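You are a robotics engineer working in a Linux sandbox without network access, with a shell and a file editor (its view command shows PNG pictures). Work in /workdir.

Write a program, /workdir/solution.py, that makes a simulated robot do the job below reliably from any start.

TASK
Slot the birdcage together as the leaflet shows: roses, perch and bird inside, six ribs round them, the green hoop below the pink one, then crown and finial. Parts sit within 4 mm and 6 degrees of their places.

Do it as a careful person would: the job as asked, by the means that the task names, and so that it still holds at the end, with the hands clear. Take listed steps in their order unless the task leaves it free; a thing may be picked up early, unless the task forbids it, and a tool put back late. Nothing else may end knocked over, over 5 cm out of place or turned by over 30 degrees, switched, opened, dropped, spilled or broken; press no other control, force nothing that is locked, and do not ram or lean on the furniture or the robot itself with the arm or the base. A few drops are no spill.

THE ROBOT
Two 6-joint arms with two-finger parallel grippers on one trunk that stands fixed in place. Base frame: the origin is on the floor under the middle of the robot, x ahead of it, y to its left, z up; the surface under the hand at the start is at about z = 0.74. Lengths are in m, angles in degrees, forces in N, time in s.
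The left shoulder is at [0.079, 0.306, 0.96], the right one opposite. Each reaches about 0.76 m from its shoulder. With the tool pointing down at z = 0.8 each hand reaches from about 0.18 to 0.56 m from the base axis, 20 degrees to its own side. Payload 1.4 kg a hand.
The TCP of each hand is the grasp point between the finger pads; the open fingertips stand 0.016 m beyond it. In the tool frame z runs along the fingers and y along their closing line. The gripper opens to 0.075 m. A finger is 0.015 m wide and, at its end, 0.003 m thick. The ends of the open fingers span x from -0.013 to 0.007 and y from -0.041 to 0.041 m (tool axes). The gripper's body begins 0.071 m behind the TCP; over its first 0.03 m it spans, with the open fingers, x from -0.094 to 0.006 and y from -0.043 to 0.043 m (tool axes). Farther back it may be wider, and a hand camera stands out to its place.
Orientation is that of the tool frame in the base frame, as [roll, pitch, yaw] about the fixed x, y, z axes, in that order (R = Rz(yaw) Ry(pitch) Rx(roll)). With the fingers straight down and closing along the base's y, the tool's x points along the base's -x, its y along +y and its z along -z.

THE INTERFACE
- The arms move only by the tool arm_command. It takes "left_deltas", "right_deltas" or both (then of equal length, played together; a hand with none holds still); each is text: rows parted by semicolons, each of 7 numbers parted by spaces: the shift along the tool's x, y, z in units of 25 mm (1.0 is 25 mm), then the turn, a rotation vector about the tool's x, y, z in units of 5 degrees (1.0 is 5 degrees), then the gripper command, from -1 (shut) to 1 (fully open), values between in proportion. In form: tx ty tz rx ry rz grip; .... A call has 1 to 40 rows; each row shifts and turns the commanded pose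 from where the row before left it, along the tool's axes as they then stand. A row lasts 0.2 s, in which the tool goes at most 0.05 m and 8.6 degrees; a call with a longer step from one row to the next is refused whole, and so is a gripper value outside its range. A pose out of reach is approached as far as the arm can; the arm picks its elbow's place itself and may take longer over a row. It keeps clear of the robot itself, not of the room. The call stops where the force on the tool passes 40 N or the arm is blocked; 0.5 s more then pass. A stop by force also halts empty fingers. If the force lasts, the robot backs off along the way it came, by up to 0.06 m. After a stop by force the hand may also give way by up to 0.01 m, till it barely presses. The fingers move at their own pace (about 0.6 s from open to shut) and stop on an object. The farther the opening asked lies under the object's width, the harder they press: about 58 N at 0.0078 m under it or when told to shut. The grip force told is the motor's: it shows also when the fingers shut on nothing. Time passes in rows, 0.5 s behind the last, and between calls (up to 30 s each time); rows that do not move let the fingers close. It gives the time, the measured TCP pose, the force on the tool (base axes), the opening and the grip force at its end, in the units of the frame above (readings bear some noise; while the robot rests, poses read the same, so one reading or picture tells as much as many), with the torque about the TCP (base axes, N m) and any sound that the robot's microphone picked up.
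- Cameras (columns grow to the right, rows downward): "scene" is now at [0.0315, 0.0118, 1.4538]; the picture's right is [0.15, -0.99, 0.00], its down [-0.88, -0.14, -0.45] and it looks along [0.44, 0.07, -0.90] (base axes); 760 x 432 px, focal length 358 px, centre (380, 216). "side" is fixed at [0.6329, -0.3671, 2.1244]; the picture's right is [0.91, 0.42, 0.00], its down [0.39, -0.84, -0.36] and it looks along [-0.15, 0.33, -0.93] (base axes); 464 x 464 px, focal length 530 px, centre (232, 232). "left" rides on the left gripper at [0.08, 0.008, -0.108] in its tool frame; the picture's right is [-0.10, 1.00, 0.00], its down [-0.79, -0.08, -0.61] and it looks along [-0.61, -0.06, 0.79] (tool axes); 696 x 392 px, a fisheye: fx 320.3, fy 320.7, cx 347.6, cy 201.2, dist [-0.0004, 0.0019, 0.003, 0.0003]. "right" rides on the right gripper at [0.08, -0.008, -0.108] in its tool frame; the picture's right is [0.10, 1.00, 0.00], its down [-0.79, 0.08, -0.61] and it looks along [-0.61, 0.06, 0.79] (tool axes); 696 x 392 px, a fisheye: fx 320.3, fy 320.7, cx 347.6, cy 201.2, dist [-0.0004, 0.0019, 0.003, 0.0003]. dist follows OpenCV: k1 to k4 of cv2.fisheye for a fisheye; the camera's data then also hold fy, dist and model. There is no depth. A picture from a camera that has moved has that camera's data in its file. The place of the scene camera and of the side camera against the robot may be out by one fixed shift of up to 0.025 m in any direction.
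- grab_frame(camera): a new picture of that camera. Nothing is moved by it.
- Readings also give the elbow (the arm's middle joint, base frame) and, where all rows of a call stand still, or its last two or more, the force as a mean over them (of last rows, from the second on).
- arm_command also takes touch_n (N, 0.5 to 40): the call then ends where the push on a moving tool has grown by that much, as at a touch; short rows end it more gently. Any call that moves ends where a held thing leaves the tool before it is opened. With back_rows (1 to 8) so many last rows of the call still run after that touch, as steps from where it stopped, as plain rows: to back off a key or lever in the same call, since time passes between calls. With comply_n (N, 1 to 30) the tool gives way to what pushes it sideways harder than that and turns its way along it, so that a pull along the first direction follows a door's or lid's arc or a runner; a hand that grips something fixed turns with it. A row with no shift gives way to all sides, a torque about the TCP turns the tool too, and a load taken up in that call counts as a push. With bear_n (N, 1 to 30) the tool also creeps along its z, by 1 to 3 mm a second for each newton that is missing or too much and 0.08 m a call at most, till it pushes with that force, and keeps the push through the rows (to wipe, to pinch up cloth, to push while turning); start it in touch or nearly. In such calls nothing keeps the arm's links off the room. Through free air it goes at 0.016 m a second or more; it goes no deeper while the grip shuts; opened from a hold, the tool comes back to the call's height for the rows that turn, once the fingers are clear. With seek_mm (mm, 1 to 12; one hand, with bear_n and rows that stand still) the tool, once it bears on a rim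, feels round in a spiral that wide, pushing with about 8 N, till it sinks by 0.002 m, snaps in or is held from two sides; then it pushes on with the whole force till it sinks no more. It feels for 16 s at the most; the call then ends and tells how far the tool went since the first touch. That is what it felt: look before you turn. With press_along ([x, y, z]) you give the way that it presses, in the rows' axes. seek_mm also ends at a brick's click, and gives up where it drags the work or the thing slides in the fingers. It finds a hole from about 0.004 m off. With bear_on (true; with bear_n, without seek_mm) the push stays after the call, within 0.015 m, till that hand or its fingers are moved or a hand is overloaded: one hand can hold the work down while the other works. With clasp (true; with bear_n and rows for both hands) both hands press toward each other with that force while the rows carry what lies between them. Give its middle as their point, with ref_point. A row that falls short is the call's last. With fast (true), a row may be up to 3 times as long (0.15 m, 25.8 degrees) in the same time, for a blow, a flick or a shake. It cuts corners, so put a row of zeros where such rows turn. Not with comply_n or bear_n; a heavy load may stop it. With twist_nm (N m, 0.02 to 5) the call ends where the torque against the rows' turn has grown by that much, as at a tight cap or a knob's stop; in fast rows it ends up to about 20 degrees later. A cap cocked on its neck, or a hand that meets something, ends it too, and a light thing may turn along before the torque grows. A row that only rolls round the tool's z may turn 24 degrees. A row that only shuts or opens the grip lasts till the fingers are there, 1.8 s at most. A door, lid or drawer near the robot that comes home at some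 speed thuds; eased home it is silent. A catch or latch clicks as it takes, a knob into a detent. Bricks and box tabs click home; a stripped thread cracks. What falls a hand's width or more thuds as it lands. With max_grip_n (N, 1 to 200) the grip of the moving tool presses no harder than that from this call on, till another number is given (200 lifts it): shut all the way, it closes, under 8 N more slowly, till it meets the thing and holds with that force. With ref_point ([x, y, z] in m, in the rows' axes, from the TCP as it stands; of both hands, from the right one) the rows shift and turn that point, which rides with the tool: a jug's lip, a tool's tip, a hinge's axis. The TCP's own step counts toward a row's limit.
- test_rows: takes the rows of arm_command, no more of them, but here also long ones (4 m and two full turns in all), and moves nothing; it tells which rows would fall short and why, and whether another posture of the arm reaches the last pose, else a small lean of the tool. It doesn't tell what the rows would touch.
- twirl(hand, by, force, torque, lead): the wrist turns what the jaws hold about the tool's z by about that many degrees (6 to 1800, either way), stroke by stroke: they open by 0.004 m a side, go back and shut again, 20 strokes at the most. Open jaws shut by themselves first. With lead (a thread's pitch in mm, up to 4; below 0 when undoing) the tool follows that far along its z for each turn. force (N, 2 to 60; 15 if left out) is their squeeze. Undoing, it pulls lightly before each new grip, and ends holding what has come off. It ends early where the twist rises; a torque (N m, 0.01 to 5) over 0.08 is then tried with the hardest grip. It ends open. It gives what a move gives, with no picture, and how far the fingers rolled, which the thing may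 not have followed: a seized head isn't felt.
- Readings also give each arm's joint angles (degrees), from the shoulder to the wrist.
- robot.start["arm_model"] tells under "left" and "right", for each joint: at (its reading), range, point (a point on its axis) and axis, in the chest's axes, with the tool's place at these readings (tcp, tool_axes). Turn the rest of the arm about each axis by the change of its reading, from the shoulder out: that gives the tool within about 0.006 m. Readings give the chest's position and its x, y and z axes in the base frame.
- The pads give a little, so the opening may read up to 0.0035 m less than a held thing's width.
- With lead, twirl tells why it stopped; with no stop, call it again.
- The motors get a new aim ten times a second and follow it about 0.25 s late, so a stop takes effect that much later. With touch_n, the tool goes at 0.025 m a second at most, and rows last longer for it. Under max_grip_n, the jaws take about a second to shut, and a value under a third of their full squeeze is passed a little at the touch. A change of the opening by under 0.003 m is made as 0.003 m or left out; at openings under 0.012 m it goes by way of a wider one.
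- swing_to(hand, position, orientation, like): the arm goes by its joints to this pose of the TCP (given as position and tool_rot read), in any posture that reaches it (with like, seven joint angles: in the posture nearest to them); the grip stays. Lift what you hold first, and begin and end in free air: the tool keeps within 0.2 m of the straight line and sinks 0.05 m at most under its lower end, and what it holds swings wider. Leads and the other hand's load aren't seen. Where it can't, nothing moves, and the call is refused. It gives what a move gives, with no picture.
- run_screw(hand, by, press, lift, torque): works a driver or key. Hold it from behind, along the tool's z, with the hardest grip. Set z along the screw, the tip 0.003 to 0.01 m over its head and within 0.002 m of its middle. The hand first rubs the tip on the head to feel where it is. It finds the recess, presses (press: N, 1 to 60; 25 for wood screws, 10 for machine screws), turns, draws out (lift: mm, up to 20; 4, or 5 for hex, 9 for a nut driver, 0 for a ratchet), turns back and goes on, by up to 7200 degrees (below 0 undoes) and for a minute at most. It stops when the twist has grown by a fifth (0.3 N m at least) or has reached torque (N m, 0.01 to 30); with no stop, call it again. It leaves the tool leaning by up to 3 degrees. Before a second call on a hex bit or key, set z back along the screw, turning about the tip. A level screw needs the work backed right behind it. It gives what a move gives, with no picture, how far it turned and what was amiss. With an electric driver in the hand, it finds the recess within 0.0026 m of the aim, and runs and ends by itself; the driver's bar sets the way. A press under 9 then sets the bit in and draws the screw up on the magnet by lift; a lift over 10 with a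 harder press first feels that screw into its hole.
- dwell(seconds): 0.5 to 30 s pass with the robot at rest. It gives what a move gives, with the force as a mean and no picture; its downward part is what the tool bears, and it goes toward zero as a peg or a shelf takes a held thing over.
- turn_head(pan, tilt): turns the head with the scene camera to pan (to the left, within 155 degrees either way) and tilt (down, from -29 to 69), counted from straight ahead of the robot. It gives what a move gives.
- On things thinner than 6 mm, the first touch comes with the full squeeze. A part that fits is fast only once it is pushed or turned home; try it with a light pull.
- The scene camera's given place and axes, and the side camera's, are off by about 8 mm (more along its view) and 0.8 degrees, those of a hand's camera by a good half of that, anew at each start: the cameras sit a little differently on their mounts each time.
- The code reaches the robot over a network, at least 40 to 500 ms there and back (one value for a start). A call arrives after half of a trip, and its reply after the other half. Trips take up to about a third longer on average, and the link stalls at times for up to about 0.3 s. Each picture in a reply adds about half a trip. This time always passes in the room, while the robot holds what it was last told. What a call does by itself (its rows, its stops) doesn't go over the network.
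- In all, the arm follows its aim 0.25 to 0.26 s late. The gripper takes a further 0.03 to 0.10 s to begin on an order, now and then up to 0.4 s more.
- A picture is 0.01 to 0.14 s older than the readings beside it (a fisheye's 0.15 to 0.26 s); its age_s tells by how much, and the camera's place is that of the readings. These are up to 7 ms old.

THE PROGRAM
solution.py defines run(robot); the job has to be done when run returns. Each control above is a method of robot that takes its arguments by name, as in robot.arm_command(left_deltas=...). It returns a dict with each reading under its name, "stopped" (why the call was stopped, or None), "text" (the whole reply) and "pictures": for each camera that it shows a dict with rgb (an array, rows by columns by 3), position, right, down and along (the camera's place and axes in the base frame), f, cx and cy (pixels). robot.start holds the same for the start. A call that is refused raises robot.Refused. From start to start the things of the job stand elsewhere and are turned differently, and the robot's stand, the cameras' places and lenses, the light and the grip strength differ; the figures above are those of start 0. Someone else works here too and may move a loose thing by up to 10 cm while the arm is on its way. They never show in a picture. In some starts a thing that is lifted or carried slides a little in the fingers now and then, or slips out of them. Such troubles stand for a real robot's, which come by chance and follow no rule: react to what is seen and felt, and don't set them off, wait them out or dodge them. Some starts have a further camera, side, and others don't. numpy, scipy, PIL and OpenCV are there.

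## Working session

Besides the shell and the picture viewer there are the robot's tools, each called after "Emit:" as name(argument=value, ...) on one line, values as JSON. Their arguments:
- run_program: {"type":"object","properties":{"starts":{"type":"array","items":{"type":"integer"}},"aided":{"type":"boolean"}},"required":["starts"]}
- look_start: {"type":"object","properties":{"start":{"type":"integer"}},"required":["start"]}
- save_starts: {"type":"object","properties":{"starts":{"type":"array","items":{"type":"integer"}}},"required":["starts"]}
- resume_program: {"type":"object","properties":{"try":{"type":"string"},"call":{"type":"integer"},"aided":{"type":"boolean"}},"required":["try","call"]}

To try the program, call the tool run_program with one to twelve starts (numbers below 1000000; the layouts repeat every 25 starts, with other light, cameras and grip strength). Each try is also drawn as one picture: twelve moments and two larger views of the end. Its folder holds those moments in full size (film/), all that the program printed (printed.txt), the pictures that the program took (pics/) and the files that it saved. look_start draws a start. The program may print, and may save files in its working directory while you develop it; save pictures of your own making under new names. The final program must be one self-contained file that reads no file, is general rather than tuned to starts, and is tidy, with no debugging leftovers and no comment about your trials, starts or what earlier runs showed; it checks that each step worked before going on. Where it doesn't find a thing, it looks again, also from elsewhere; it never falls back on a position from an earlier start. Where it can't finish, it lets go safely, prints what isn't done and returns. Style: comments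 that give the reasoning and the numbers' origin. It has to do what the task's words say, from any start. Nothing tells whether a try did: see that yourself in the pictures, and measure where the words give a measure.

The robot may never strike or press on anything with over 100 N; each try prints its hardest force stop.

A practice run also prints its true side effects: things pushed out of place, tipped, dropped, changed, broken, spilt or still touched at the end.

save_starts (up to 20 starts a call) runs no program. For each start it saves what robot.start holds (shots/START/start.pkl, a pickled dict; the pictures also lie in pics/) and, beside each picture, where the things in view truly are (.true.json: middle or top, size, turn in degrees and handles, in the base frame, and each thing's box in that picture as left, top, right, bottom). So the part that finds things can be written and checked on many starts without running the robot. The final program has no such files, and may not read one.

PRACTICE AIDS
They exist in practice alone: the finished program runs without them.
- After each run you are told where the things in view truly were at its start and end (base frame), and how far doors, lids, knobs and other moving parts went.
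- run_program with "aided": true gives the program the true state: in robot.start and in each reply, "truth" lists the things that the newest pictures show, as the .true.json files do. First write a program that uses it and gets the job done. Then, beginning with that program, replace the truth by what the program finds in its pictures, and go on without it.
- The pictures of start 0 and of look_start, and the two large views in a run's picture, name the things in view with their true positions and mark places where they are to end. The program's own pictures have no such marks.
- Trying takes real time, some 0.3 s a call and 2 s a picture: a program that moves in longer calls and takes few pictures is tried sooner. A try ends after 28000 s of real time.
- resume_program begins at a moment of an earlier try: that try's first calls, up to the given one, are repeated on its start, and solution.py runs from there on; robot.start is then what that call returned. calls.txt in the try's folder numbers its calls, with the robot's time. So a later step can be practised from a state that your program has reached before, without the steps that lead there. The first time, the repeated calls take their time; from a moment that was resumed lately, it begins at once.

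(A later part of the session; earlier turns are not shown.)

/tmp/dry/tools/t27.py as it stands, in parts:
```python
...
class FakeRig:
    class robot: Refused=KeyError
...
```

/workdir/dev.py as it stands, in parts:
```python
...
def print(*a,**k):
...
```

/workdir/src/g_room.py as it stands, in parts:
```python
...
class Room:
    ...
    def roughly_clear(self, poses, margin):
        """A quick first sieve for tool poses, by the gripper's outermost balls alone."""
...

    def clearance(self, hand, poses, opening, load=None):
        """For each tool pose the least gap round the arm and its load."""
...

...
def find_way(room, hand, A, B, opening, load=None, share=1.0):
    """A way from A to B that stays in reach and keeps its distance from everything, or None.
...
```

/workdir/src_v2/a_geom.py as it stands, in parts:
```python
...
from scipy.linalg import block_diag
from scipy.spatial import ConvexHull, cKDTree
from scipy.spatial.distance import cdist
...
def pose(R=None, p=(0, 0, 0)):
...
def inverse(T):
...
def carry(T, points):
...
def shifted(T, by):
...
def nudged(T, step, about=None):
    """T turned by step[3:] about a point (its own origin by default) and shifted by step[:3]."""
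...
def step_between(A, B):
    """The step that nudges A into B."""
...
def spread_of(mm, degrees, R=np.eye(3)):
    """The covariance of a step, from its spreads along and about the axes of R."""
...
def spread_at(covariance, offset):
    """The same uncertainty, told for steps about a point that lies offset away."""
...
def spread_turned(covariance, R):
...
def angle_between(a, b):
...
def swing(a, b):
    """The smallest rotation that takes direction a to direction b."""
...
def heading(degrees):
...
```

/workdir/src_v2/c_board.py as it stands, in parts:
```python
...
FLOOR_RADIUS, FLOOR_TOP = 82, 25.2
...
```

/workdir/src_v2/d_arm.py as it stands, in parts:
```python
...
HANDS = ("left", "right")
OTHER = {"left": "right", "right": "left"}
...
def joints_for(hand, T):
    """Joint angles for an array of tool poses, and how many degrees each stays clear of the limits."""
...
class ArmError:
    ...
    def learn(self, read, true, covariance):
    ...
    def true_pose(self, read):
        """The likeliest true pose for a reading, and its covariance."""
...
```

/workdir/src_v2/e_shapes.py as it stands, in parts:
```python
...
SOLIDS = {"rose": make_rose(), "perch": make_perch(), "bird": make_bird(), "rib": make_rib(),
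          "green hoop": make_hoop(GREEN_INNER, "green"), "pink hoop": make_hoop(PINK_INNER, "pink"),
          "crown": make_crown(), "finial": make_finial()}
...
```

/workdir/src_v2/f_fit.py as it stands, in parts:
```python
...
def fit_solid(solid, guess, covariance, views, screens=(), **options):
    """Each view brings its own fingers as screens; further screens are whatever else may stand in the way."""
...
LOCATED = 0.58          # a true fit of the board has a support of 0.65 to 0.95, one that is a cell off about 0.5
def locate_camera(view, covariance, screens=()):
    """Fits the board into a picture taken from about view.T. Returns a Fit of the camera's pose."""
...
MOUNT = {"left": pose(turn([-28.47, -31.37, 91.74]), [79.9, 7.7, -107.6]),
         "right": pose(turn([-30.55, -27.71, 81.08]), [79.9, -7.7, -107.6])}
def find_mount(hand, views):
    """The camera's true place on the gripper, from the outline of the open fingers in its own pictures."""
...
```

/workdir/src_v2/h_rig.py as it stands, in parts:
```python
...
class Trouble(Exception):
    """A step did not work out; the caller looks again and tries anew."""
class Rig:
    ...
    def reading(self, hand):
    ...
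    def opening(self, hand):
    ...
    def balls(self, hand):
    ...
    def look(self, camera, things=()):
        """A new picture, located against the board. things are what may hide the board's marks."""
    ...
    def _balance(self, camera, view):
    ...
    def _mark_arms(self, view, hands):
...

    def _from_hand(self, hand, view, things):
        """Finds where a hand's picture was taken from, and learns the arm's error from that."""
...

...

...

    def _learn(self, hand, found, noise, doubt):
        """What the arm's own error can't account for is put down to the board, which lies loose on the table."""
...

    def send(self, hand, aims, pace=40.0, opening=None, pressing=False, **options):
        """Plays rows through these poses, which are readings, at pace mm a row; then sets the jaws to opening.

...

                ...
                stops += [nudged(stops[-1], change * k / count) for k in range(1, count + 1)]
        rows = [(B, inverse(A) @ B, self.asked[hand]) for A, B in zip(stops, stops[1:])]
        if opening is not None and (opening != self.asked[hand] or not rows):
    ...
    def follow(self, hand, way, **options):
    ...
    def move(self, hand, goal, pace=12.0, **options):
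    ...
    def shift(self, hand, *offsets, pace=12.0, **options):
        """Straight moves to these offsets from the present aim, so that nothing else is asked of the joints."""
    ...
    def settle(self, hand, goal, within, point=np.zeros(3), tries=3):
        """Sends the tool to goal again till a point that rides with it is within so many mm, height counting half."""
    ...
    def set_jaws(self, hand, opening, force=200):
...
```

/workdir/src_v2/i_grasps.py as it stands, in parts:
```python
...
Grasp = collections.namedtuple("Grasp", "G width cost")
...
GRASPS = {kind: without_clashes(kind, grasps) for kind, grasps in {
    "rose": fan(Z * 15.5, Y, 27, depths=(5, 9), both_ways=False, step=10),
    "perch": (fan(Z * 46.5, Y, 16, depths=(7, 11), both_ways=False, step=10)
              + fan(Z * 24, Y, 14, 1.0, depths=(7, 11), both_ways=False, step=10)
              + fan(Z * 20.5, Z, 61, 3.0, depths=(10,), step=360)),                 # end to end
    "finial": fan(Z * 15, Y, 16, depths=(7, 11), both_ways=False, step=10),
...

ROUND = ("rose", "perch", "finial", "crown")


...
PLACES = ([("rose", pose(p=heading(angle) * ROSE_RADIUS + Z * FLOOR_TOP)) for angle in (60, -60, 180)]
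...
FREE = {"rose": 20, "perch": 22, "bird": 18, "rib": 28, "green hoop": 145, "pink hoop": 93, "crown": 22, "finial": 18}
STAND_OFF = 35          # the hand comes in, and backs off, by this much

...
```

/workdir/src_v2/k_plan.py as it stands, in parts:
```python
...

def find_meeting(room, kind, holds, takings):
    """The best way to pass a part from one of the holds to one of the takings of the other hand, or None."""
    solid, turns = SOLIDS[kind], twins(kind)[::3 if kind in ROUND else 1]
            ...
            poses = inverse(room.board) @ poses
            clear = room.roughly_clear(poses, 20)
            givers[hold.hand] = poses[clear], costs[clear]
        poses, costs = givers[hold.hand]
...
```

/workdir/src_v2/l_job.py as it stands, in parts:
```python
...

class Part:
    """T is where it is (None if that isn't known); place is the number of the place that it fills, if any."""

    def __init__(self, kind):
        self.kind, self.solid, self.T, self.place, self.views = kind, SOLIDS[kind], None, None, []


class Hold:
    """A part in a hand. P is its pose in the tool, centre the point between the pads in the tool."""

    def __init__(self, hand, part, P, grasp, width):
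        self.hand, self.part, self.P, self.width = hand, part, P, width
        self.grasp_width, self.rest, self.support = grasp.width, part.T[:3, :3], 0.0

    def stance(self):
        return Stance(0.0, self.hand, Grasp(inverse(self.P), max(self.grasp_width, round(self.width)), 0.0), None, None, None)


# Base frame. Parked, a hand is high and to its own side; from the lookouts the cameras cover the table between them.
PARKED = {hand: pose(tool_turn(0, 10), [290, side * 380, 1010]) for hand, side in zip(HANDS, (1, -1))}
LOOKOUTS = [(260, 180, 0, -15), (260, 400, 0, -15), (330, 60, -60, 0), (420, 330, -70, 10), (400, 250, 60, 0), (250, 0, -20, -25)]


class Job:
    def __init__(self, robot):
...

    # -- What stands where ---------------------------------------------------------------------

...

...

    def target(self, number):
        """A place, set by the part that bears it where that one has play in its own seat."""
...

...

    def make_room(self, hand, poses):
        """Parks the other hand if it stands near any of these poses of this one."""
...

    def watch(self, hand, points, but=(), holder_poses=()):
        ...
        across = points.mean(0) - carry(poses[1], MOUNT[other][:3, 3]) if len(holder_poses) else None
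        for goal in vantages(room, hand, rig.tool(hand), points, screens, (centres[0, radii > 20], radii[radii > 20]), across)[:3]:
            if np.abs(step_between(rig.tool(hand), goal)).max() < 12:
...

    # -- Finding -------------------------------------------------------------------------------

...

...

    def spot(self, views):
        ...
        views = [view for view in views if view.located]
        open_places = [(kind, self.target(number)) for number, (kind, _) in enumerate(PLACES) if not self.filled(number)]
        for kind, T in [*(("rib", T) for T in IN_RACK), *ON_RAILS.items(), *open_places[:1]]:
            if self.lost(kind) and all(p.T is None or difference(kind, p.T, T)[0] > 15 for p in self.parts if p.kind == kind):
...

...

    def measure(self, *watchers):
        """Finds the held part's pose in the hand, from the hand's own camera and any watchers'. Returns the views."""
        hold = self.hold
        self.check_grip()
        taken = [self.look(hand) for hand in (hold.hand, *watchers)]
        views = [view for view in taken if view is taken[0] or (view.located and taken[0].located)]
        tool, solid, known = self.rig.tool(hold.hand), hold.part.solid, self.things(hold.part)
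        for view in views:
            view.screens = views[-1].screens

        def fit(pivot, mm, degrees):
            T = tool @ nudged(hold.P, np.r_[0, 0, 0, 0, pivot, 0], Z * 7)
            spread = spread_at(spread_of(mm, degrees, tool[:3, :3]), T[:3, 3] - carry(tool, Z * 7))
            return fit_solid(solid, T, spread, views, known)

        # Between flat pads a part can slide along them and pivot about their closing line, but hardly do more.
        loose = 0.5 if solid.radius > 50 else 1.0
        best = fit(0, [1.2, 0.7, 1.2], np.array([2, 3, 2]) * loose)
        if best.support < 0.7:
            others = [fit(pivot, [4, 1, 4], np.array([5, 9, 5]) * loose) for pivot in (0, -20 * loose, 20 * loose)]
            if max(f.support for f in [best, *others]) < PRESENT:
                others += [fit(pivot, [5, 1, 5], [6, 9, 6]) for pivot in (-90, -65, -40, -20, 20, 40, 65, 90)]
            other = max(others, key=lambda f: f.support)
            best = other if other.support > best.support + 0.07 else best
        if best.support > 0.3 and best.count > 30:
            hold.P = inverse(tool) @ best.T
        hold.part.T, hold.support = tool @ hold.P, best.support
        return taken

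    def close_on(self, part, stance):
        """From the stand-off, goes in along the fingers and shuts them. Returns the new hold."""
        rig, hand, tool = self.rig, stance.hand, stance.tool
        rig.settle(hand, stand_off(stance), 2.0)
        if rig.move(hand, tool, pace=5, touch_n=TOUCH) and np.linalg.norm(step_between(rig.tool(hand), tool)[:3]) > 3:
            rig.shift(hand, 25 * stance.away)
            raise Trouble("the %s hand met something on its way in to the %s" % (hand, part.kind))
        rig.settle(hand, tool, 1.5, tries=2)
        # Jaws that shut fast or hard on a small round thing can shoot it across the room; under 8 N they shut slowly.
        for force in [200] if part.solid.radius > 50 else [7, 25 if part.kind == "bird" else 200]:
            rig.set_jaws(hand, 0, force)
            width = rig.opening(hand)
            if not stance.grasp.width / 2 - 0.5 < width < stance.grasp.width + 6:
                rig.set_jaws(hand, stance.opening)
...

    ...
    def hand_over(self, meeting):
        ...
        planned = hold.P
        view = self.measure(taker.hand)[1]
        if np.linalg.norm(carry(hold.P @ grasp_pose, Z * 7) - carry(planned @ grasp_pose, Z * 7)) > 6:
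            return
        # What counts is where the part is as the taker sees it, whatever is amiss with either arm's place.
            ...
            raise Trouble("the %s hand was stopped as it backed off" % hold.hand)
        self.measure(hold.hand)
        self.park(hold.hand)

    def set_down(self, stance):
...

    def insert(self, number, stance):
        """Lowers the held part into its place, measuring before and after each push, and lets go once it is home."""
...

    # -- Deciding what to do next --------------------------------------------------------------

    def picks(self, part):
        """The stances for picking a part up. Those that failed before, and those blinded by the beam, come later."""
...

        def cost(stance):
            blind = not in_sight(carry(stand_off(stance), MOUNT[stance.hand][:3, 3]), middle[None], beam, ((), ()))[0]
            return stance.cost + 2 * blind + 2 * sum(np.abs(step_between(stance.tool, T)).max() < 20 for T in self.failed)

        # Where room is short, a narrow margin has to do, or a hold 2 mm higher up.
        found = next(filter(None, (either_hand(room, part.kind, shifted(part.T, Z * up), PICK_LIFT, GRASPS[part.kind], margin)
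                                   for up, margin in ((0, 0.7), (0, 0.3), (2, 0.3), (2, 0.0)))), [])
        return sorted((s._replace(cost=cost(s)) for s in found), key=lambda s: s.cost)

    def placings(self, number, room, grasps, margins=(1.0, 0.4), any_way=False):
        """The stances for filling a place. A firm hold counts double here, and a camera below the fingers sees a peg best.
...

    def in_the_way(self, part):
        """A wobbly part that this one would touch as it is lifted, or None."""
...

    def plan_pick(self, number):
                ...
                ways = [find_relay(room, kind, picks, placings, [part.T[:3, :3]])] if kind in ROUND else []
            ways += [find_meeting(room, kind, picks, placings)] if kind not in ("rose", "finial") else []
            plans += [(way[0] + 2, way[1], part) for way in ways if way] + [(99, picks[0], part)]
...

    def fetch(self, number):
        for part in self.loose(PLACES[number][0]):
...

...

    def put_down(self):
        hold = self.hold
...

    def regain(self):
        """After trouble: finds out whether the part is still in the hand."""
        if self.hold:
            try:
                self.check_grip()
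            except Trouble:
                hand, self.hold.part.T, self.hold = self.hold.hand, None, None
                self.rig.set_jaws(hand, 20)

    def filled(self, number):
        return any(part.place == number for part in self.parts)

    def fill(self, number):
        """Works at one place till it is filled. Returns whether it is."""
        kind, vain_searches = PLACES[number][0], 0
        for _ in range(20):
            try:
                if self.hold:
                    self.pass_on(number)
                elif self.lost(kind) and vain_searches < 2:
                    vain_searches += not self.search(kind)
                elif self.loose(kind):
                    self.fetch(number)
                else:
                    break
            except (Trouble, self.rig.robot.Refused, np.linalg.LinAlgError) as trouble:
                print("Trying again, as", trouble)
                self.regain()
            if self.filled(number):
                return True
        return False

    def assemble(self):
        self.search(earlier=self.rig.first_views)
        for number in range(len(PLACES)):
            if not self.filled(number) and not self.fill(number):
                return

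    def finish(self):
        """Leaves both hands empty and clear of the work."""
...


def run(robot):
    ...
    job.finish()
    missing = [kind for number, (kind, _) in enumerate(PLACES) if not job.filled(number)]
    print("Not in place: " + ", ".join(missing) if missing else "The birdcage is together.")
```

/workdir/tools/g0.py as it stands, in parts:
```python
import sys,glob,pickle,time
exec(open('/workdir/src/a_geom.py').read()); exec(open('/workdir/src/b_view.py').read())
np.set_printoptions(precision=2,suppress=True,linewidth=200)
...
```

```bash
cd /workdir && python - <<'EOF'
def edit(p, *pairs):
    s=open(p).read()
    for old,new in pairs:
        if isinstance(old,tuple):
            a=s.index(old[0]); b=s.index(old[1],a) if old[1] else len(s); s=s[:a]+new+s[b:]
        else:
            assert s.count(old)==1,(p,old,s.count(old)); s=s.replace(old,new)
    open(p,'w').write(s)
open('tools/ed.py','w').write('''def edit(p, *pairs):
    p='/workdir/'+p; s=open(p).read()
    for old,new in pairs:
        if isinstance(old,tuple):
            a=s.index(old[0]); b=s.index(old[1],a) if old[1] else len(s); s=s[:a]+new+s[b:]
        else:
            assert s.count(old)==1,(p,old,s.count(old)); s=s.replace(old,new)
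    open(p,'w').write(s)
''')
edit('src/a_geom.py',('from scipy.spatial import ConvexHull','from scipy.ndimage import minimum_filter1d\nfrom scipy.spatial import ConvexHull'))
edit('src/h_rig.py',
(('    def _from_hand','    def _learn'),'''    def _expect(self, hand, view):
        self._mark_arms(view, [OTHER[hand]])
        view.tool = self.tool(hand)
        view.T = view.tool @ self.mount[hand]

    def doubt(self, hand, point):
        """The covariance of the tool's pose, for steps about a point."""
        covariance = spread_turned(self.error[hand].true_pose(self.reading(hand))[1], self.board[:3, :3].T)
        return spread_at(covariance, point - self.tool(hand)[:3, 3])

    def _from_hand(self, hand, view, things):
        """Finds where a hand's picture was taken from, and learns the arm's error from that."""
        self._balance(hand, view)
        view.opening = self.opening(hand)
        if len(self.finger_views[hand]) < 4 and self.asked[hand] > 30:
            self.finger_views[hand].append(view)
            self.mount[hand] = find_mount(hand, self.finger_views[hand])[0]
        self._expect(hand, view)
        # The second, wider try is for a board that has been nudged.
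        for leeway in (spread_of(2, 0.3), spread_of(12, 1.5)):
            fit = locate_camera(view, 2 * self.doubt(hand, view.T[:3, 3]) + leeway, things)
            view.located = fit.support > LOCATED and fit.count > 80
            if view.located:
                found = fit.T @ inverse(self.mount[hand])
                noise = spread_at(0.3 * fit.covariance, (found - fit.T)[:3, 3]) + spread_of(0.1, 0.03)
                # What the arm's own error can't account for is put down to the board, which lies loose on the table.
                surprise, doubt = step_between(found, view.tool), self.doubt(hand, view.tool[:3, 3]) + noise
                if np.linalg.norm(surprise[:2]) > 3 + 3 * np.sqrt(np.trace(doubt[:2, :2])):
                    self.board = self.board @ nudged(np.eye(4), surprise * [1, 1, 0, 0, 0, 1], found[:3, 3])
                self.correct(hand, view, found, noise)
                break
        return view

'''),
(('    def _learn','    def send'),'''    def correct(self, hand, view, found, noise):
        """Takes in where the tool was found to be, and sets the picture that it has just taken right by that."""
        self.error[hand].learn(self.reading(hand), self.board @ found, spread_turned(noise, self.board[:3, :3]))
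        self._expect(hand, view)

'''),
(('        """Plays rows through','        rows = [(B'),'''        """Plays rows through these poses, which are readings, at pace mm a row (one for all, or one each); then sets
        the jaws to opening. Returns why the robot stopped, or None."""
        def size(A, B, mm):
            change = step_between(A, B)
            return max(np.linalg.norm(change[:3]) / mm, np.linalg.norm(change[3:]) / min(8.0, mm / 3))

        stops = [self.aim[hand]]
        for aim, after, mm in zip(aims, [*aims[1:], None], np.broadcast_to(pace, len(aims))):
            if after is None or size(stops[-1], after, mm) > 1:
                change, count = step_between(stops[-1], aim), int(size(stops[-1], aim, mm)) + 1
                stops += [nudged(stops[-1], change * k / count) for k in range(1, count + 1)]
'''))
edit('src/k_plan.py',
('''def find_meeting(room, kind, holds, takings):
    """The best way to pass a part from one of the holds to one of the takings of the other hand, or None."""''',
'''def near_any(poses, others, mm, degrees):
    """Which of an array of poses lie within so many mm and degrees of one of the others."""
    others = np.reshape(others, (-1, 4, 4))
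    cosines = (np.einsum("aij,bij->ab", poses[:, :3, :3], others[:, :3, :3]) - 1) / 2
    return ((cdist(poses[:, :3, 3], others[:, :3, 3]) < mm) & (cosines > np.cos(np.radians(degrees)))).any(1)


def blindness(hand, tools, point):
    """A cost for each tool pose from which the hand's camera misses a point, or sees too little mat to be located."""
    def outside(c):
        return np.maximum(angle_between(c, c * [1, 0, 1]) - 33, angle_between(c * [1, 0, 1], Z) - 53)

    eyes = tools @ MOUNT[hand]
    seen = (np.r_[[point], np.mgrid[-200:141:40, -440:441:40, :1].reshape(3, -1).T] - eyes[:, None, :3, 3]) @ eyes[:, :3, :3]
    steradians = 40 ** 2 * eyes[:, 2, 3] * np.sum((outside(seen[:, 1:]) < 0) / np.linalg.norm(seen[:, 1:], axis=-1) ** 3, 1)
    return np.clip(outside(seen[:, 0]) / 10, 0, 2) + 2 * (steradians < 0.12)


def find_meeting(room, kind, holds, takings, shunned=()):
    """The best way to pass a part from one of the holds to one of the takings of the other hand, or None.

    shunned are tool poses that the giver keeps away from."""'''),
('            clear = room.roughly_clear(poses, 20)\n','            clear = room.roughly_clear(poses, 20) & ~near_any(poses, shunned, 70, 35)\n'))
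edit('src/i_grasps.py',
('ROUND = ("rose", "perch", "finial", "crown")\n','ROUND, PEGGED = ("rose", "perch", "finial", "crown"), ("rose", "perch", "bird", "rib", "finial")\n'),
('STAND_OFF = 35  ','''# The place whose part bears a kind, where that part has play in its own seat; and the place that, once filled, shuts it in.
BEARER = {"bird": 3, "finial": 13}
SHUT_IN_BY = {"rose": 8, "perch": 4, "bird": 8, "rib": 11, "green hoop": 12, "pink hoop": 13, "crown": 14}
STAND_OFF = 35  '''))
edit('src/l_job.py',
(('class Part:','# Base frame. Parked'),'''class Part:
    """T is where it is (None if that isn't known); place is the number of the place that it fills, if any."""

    def __init__(self, kind):
        self.kind, self.solid, self.T, self.place, self.views = kind, SOLIDS[kind], None, None, []
        self.amiss = False      # it was put in, has been shut in, and no longer looks right


class Hold:
    """A part in a hand. P is its pose in the tool, rest the turn in which it lay."""

    def __init__(self, hand, part, P, grasp, width):
        self.hand, self.part, self.P, self.width = hand, part, P, width
        self.grasp_width, self.rest = grasp.width, part.T[:3, :3]
        self.support, self.plain, self.troubles = 1.0, True, 0

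    def stance(self):
        return Stance(0.0, self.hand, Grasp(inverse(self.P), max(self.grasp_width, round(self.width)), 0.0), None, None, None)


'''),
(('class Job:','    # -- What stands'),'''PATIENCE = 3000         # s; three times what the job takes when all goes well


class Job:
    def __init__(self, robot):
        self.rig, self.hold = Rig(robot), None
        self.parts = [Part(kind) for kind, _ in PLACES]
        self.failed = []        # tool poses from which something didn't work
        self.audit_due = False

'''),
(('    def target(self','    def make_room'),'''    def filling(self, number):
        """The part that fills a place, or None."""
        return next((part for part in self.parts if number is not None and part.place == number), None)

    def target(self, number):
        """A place, set by the part that bears it where that one has play in its own seat."""
        kind, T = PLACES[number]
        bearer = self.filling(BEARER.get(kind))
        return pose(T[:3, :3], carry(bearer.T, (T - PLACES[bearer.place][1])[:3, 3])) if bearer else T

    def seated(self, number, T):
        kind, place = PLACES[number][0], self.target(number)
        apart, turned = difference(kind, place, T)
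        if kind not in PEGGED:
            return apart < 3.5 and turned < 5
        # A peg that is all the way down is in its hole, which holds it upright; only the bird can still face amiss.
        askew = abs(step_between(place, T)[5]) if kind == "bird" else 0
        return abs(T[2, 3] - place[2, 3]) < 2.8 and apart < 6 and turned < 12 and askew < 4.5

    # -- Getting about -------------------------------------------------------------------------

    def go(self, hand, goal, opening=None):
        """Takes a hand to goal if there is a way past everything as it stands. Returns whether there is."""
        rig, carried = self.rig, [self.hold.part] if self.hold and self.hold.hand == hand else []
        room = self.room(*carried, other_arm=rig.balls(OTHER[hand]))
        load = (self.hold.part.solid, self.hold.P) if carried else None
        if room.clearance(hand, goal[None], opening or rig.opening(hand), load)[0] < -2:
            return False
        if opening and room.clearance(hand, goal[None], rig.opening(hand))[0] < 3 and opening < rig.opening(hand) - 3:
            rig.set_jaws(hand, opening)
        way = find_way(room, hand, rig.tool(hand), goal, rig.opening(hand), load)
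        if way is None:
            return False
        # The arm cuts corners by up to half a row's length, so it slows down where there is little room.
        gaps = minimum_filter1d(room.clearance(hand, way, rig.opening(hand), load), 3)
        stopped = rig.follow(hand, way, pace=np.clip(1.8 * gaps, 14, 40), opening=opening)
        if stopped:
            raise Trouble("the %s hand was stopped on its way: %s" % (hand, stopped))
        return True

    def park(self, hand):
        """Returns whether the hand is out of the way."""
        goal = inverse(self.rig.board) @ PARKED[hand]
        return np.abs(step_between(self.rig.tool(hand), goal)).max() < 15 or self.go(hand, goal)

    def travel(self, hand, goal, opening=None):
        """Like go, but the other hand makes way if it is empty and has to."""
        other_is_free = not self.hold or self.hold.hand == hand
        if not (self.go(hand, goal, opening) or other_is_free and self.park(OTHER[hand]) and self.go(hand, goal, opening)):
            raise Trouble("there is no clear way for the %s hand" % hand)

'''),
(('        for goal in vantages(','    # -- Finding'),'''        goals = vantages(room, hand, rig.tool(hand), points, screens, (centres[0, radii > 20], radii[radii > 20]), across)
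        return any(np.abs(step_between(rig.tool(hand), goal)).max() < 12 or self.go(hand, goal) for goal in goals[:3])

'''),
('if not self.filled(number)]\n        for kind, T in [*(("rib"','if not self.filling(number)]\n        for kind, T in [*(("rib"'),
(('    def measure(self','    def close_on'),'''    def measure(self, *watchers):
        """Finds the held part's pose in the hand, from the hand's own camera and any watchers'. Returns the views."""
        rig, hold, part = self.rig, self.hold, self.hold.part
        self.check_grip()
        own, *others = taken = [self.look(hand) for hand in (hold.hand, *watchers)]
        others, known, screens = [view for view in others if view.located], self.things(part), taken[-1].screens
        if others and not own.located:
            # The hand's own camera has no mat in view, so the part, as the watcher sees it, tells where the hand is.
            seen = fit_solid(part.solid, part.T, rig.doubt(hold.hand, part.T[:3, 3]) + spread_of(1.5, 1), others, known)
            if seen.support > PRESENT:
                noise = spread_at(seen.covariance, -seen.T[:3, :3] @ inverse(hold.P)[:3, 3] * -1) + spread_of(1, 0.7)
                rig.correct(hold.hand, own, seen.T @ inverse(hold.P), noise)
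                screens = own.screens
            else:
                others = []
        tool = own.tool
        for view in taken:
            view.screens = screens

        def fit(pivot, mm, degrees):
            T = tool @ nudged(hold.P, np.r_[0, 0, 0, 0, pivot, 0], Z * 7)
            spread = spread_at(spread_of(mm, degrees, tool[:3, :3]), T[:3, 3] - carry(tool, Z * 7))
            return fit_solid(part.solid, T, spread, [own, *others], known)

        def merit(f):
            return f.support - 0.07 - 0.004 * min(difference(part.kind, f.T, tool @ hold.P)[1], 25)

        # Between flat pads a part can slide along them and pivot about their closing line, but hardly do more.
        loose = 0.5 if part.solid.radius > 50 else 1.0
        best = fit(0, [1.2, 0.7, 1.2], np.array([2, 3, 2]) * loose)
        if best.support < np.clip(hold.support - 0.08, 0.55, 0.7):
            wider = [fit(pivot, [4, 1, 4], np.array([5, 9, 5]) * loose) for pivot in (0, -20 * loose, 20 * loose)]
            if max(f.support for f in [best, *wider]) < PRESENT:
                wider += [fit(pivot, [5, 1, 5], [6, 9, 6]) for pivot in (-90, -65, -40, -20, 20, 40, 65, 90)]
            best = max(wider, key=merit) if max(map(merit, wider)) > best.support else best
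        if best.support > 0.3 and best.count > 30:
            hold.P, hold.support = inverse(tool) @ best.T, best.support
        part.T, hold.plain = tool @ hold.P, best.support > 0.3 or best.count < 60
        return taken

    def check_sight(self):
        if not self.hold.plain:
            raise Trouble("it can't be made out how the %s lies in the fingers" % self.hold.part.kind)

'''.replace('-seen.T[:3, :3] @ inverse(hold.P)[:3, 3] * -1','seen.T[:3, :3] @ inverse(hold.P)[:3, 3]')),
('if not stance.grasp.width / 2 - 0.5 < width <','if not 0.65 * stance.grasp.width - 0.3 < width <'),
('''        view = self.measure(taker.hand)[1]
''','''        view = self.measure(taker.hand)[1]
        self.check_sight()
'''),
('''        self.measure(hold.hand)
        self.park(hold.hand)
''','''        self.measure(hold.hand)
        self.park(hold.hand)
'''),
(('    def insert(self','    # -- Deciding'),'''    def push(self, height):
        """Lowers the held part from this height over its place, and on home if the readings say that it has gone in.

        The arm strays by a millimetre as it sets off, and a peg sticks on a rim from that far off. So the hand goes
        6 mm in, which is 3 N on a peg that has stuck, and stirs; if it is still too high it stirs wider, and further
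        back, since a stuck peg skates the way that the fingers point."""
        rig, hand, kind = self.rig, self.hold.hand, self.hold.part.kind
        down = height - ENTRY[kind] + 6
        level, back = rig.reading(hand)[2, 3] - down, -2 * rig.tool(hand)[:3, 2] * [1, 1, 0]
        for to, aside, radius in ((-Z * down, 0, 2.5), (0 * Z, back, 4.5)):
            rig.shift(hand, to, *(to + aside + radius * heading(np.arange(0, 361, 45))), to, pace=2.5, pressing=True)
            if rig.reading(hand)[2, 3] < level + 2.5:
                # A hoop that catches on a rib tilts in the fingers unfelt, so it is looked at before it goes far.
                rig.shift(hand, -Z * min(height - down + 2.5, 20 if kind in PEGGED else 7), pace=3, pressing=True)
                return

    def insert(self, number, stance):
        """Lowers the held part into its place, measuring before and after each push, and lets go once it is home."""
        rig, hold, hand = self.rig, self.hold, stance.hand
        part, kind, place = hold.part, hold.part.kind, stance.tool @ inverse(stance.grasp.G)
        entry, bearer = ENTRY[kind], self.filling(BEARER.get(kind))
        tip = -Z * entry * (kind in PEGGED)
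        poses = [shifted(stance.tool, Z * (entry + 2)), stance.tool, stand_off(stance), shifted(stance.tool, Z * FREE[kind])]
        self.make_room(hand, poses)
        self.travel(hand, poses[-1])
        near_tip = part.solid.skin(5.0)[part.solid.skin(5.0)[:, 2] < 12]
        watched = self.watch(OTHER[hand], carry(shifted(place, Z * (entry + 2)), near_tip), [part], poses)
        watchers = [OTHER[hand]] * watched

        def tool_for(height, aside=np.zeros(3)):
            R = (place @ inverse(hold.P))[:3, :3]
            if kind in ROUND:
                R = swing((rig.tool(hand) @ hold.P)[:3, 2], Z) @ rig.tool(hand)[:3, :3]
            return pose(R, place[:3, 3] + Z * height + aside - R @ hold.P[:3, 3])

        def give_up(why):
            rig.shift(hand, Z * max(FREE[kind] - height, 1), pace=5)
            raise Trouble("the %s %s" % (kind, why))

        pushes = corrections = presses = centrings = 0
        for _ in range(20):
            views = self.measure(*watchers)
            if bearer:
                fit = self.refit(bearer, views, [1, 1, 0.3], 1)
                bearer.T = fit.T if fit.support > PRESENT else bearer.T
                place[:3, 3] = self.target(number)[:3, 3]
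            height, off = part.T[2, 3] - place[2, 3], (carry(part.T, tip) - place[:3, 3]) * [1, 1, 0]
            lean, aside = difference(kind, place, part.T)[1], heading(140.0 * pushes) * 1.2 * (pushes >= 2)
            is_in = height < entry - 3 and np.linalg.norm(off) < (6 if height < 2.5 else 4)
            if not hold.plain:
                give_up("can't be made out in the fingers")
            elif is_in and height < (2.5 if presses else 1.3):
                # The ribs have play in their slots, so what rests on them is drawn to the middle before it is let go.
                drift = (part.T - PLACES[number][1])[:3, 3] * [1, 1, 0]
                if place[2, 3] == FLOOR_TOP or kind == "bird" or centrings == 2 or np.linalg.norm(drift) < 1.4:
                    break
                centrings += 1
                rig.shift(hand, -1.2 * drift, pace=2, pressing=True)
            elif pushes + presses >= 6 or lean > 15:
                give_up("doesn't go into its place")
            elif is_in:
                presses += 1
                rig.move(hand, tool_for(-2.5), pace=3, touch_n=2 * TOUCH, pressing=True)
            elif not self.has_room(np.array([tool_for(0), tool_for(entry + 2.5)])):
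                give_up("has turned too far in the fingers")
            elif entry + 0.5 < height < entry + 5.5 and lean < 4 and np.linalg.norm(off - aside) < 1.0 + 0.3 * corrections:
                pushes, corrections = pushes + 1, 0
                self.push(height)
            else:
                corrections += 1
                if height < entry + 0.5:
                    rig.shift(hand, Z * (entry + 3 - height), pace=4)
                goal = tool_for(entry + 2.5, aside)
                if rig.move(hand, goal, pace=5 if height < entry + 20 else 10, touch_n=1.5 * TOUCH) is None:
                    rig.settle(hand, goal, 0.6, carry(hold.P, tip), 2)
        else:
            give_up("doesn't come to stand over its place")
        self.let_go(stance)
        self.verify(part, number, [self.look(camera) for camera in (hand, *watchers)])

    def has_room(self, tools):
        hand = self.hold.hand
        return (joints_for(hand, self.rig.board @ tools)[1].min() > 0
                and self.room(self.hold.part).clearance(hand, tools, self.hold.width + 4).min() > -1)

    def refit(self, part, views, mm, degrees):
        return fit_solid(part.solid, part.T, spread_of(mm, degrees), [view for view in views if view.located], self.things(part))

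    def verify(self, part, number, views):
        fit = self.refit(part, views, 2, 2)
        if fit.support < 0.3:
            part.T = None
            raise Trouble("the %s is not to be seen in its place" % part.kind)
        part.T = fit.T
        if not self.seated(number, part.T):
            raise Trouble("the %s sits %.0f mm and %.0f degrees off its place"
                          % (part.kind, *difference(part.kind, self.target(number), part.T)))
        part.place = number
        self.audit_due |= number in (4, len(PLACES) - 1)      # before the ribs shut the inside in, and at the end

    def audit(self):
        """Looks over all that is in. What has been knocked out counts as loose again, unless it can't be got at."""
        placed, self.audit_due = sorted((p for p in self.parts if p.place is not None), key=lambda p: p.place), False
        if placed:
            points = np.vstack([carry(part.T, part.solid.skin(5.0)[::8]) for part in placed])
            views = [self.look(hand) for hand in HANDS if self.watch(hand, points, placed)]
            for part in placed:
                fit = self.refit(part, views, 1.5, [2, 2, 8 if part.kind == "bird" else 2])
                if fit.count > 60:
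                    part.amiss = fit.support < 0.3 or not self.seated(part.place, fit.T)
                    part.T = fit.T if fit.support > PRESENT else part.T
                    if part.amiss and not self.filling(SHUT_IN_BY.get(part.kind)):
                        print("The %s is out of its place again." % part.kind)
                        part.T, part.place, part.amiss = part.T if fit.support > 0.3 else None, None, False

'''),
('return stance.cost + 2 * blind + 2 * sum(np.abs(step_between(stance.tool, T)).max() < 20 for T in self.failed)','return stance.cost + 2 * blind + self.grudge(stance)'),
('''    def picks(self, part):''','''    def grudge(self, stance):
        return 2 * sum(near_any(np.array(self.failed).reshape(-1, 4, 4), stance.tool, 20, 20))

    def picks(self, part):'''),
(('        def cost(stance):\n            turned','    def in_the_way'),'''        def cost(stance):
            turned = difference(kind, place, stance.tool @ inverse(stance.grasp.G))[1] if any_way else 0
            blind = blindness(stance.hand, shifted(stance.tool, Z * ENTRY[kind])[None], place[:3, 3])[0]
            return (stance.cost + stance.grasp.cost / 2 + max(stance.tool[2, 0] + 0.6, 0) + blind + self.grudge(stance)
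                    + (turned > 5) * (3 + turned / 45))

        found = next(filter(None, (either_hand(room, kind, place, FREE[kind], grasps, margin, turns) for margin in margins)), [])
        return sorted((s._replace(cost=cost(s)) for s in found), key=lambda s: s.cost)

'''),
('ways += [find_meeting(room, kind, picks, placings)] if','ways += [find_meeting(room, kind, picks, placings, self.failed)] if'),
(('    def fetch(self','    def put_down'),'''    @contextlib.contextmanager
    def remembering(self, tool):
        """Trouble in here counts against this pose of the tool in later plans."""
        try:
            yield
        except Trouble:
            self.failed.append(tool)
            raise

    def fetch(self, number):
        for part in self.loose(PLACES[number][0]):
            if self.seated(number, part.T):
                # It has dropped into its place by itself.
                skin = carry(part.T, part.solid.skin(5.0))
                return self.verify(part, number, [self.look(hand) for hand in HANDS if self.watch(hand, skin, [part])])
        part, stance = self.plan_pick(number)
        with self.remembering(stance.tool):
            self.pick(part, stance)

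    def pass_on(self, number):
        """Takes the held part one step on: into its place if this hold serves there, else towards a hold that does."""
        hold, kind = self.hold, self.hold.part.kind
        if hold.troubles >= 4:
            return self.put_down()
        room, held = self.room(hold.part), hold.stance()
        if kind == PLACES[number][0]:
            for stance in self.placings(number, room, [held.grasp], [0.4], any_way=True):
                if stance.hand == hold.hand:
                    with self.remembering(stance.tool):
                        return self.insert(number, stance)
        else:
            number = [kind for kind, _ in PLACES].index(kind)       # it was only in the way, and is set aside
        placings = self.placings(number, room, GRASPS[kind])
        relay = find_relay(room, kind, [held], placings, [hold.rest], 0.4) if kind in ROUND else None
        if relay:
            return self.set_down(relay.stance)
        meeting = (find_meeting(room, kind, [held], placings, self.failed)
                   or find_meeting(room, kind, [held], go_betweens(kind, held, placings), self.failed))
        if not meeting:
            return self.put_down()
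        with self.remembering(meeting.giver_tool):
            self.hand_over(meeting)

'''),
(('    def regain(self','    def finish'),'''    def regain(self):
        """After trouble: finds out whether the part is still in the hand, and how it lies there."""
        self.audit_due = True
        if self.hold:
            self.hold.troubles += 1
            try:
                self.measure()
            except Trouble:
                hand, self.hold.part.T, self.hold = self.hold.hand, None, None
                self.rig.set_jaws(hand, 20)

    def assemble(self):
        """Works at the first empty place, one step at a time, till all are filled or one can't be."""
        self.search(earlier=self.rig.first_views)
        steps, vain_searches = collections.Counter(), collections.Counter()
        while self.rig.reply["clock"] < PATIENCE:
            number = next((n for n in range(len(PLACES)) if not self.filling(n)), None)
            kind = None if number is None else PLACES[number][0]
            steps[number] += 1
            try:
                if steps[number] > 30:
                    return
                elif self.hold:
                    self.pass_on(number)
                elif kind and self.lost(kind) and vain_searches[kind] < (1 if self.loose(kind) else 3):
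                    vain_searches[kind] += not self.search(kind)
                elif self.audit_due:
                    self.audit()
                elif self.loose(kind):
                    self.fetch(number)
                else:
                    return
            except (Trouble, self.rig.robot.Refused, np.linalg.LinAlgError) as trouble:
                print("Trying again, as", trouble)
                self.regain()

'''),
(('    missing = [kind',None),'''    missing = [kind for number, (kind, _) in enumerate(PLACES) if not job.filling(number) or job.filling(number).amiss]
    print("Not in place: " + ", ".join(missing) if missing else "The birdcage is together.")
'''))
EOF
grep -n "filled\|alone=" src/*.py dev.py exp.py
```

```text
src/g_room.py:63:        self.field = np.zeros(self.CUBES, np.float32)         # distances from the cubes' middles, filled in as needed
src/i_grasps.py:121:# The place whose part bears a kind, where that part has play in its own seat; and the place that, once filled, shuts it in.
src/j_find.py:78:    """The evidence round one pixel on a coarse raster, against which a part's filled outline is scored."""
src/l_job.py:583:        """Works at the first empty place, one step at a time, till all are filled or one can't be."""
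dev.py:83:    n=next((k for k in range(len(PLACES)) if not J.filled(k)),0); tip=carry(T,-Z*ENTRY[kind]*(kind in PEG_DEPTH or kind=='rib'))-J.target(n)[:3,3]
exp.py:6:            if not J.filled(n) and (n>STOP or not J.fill(n)): break
```

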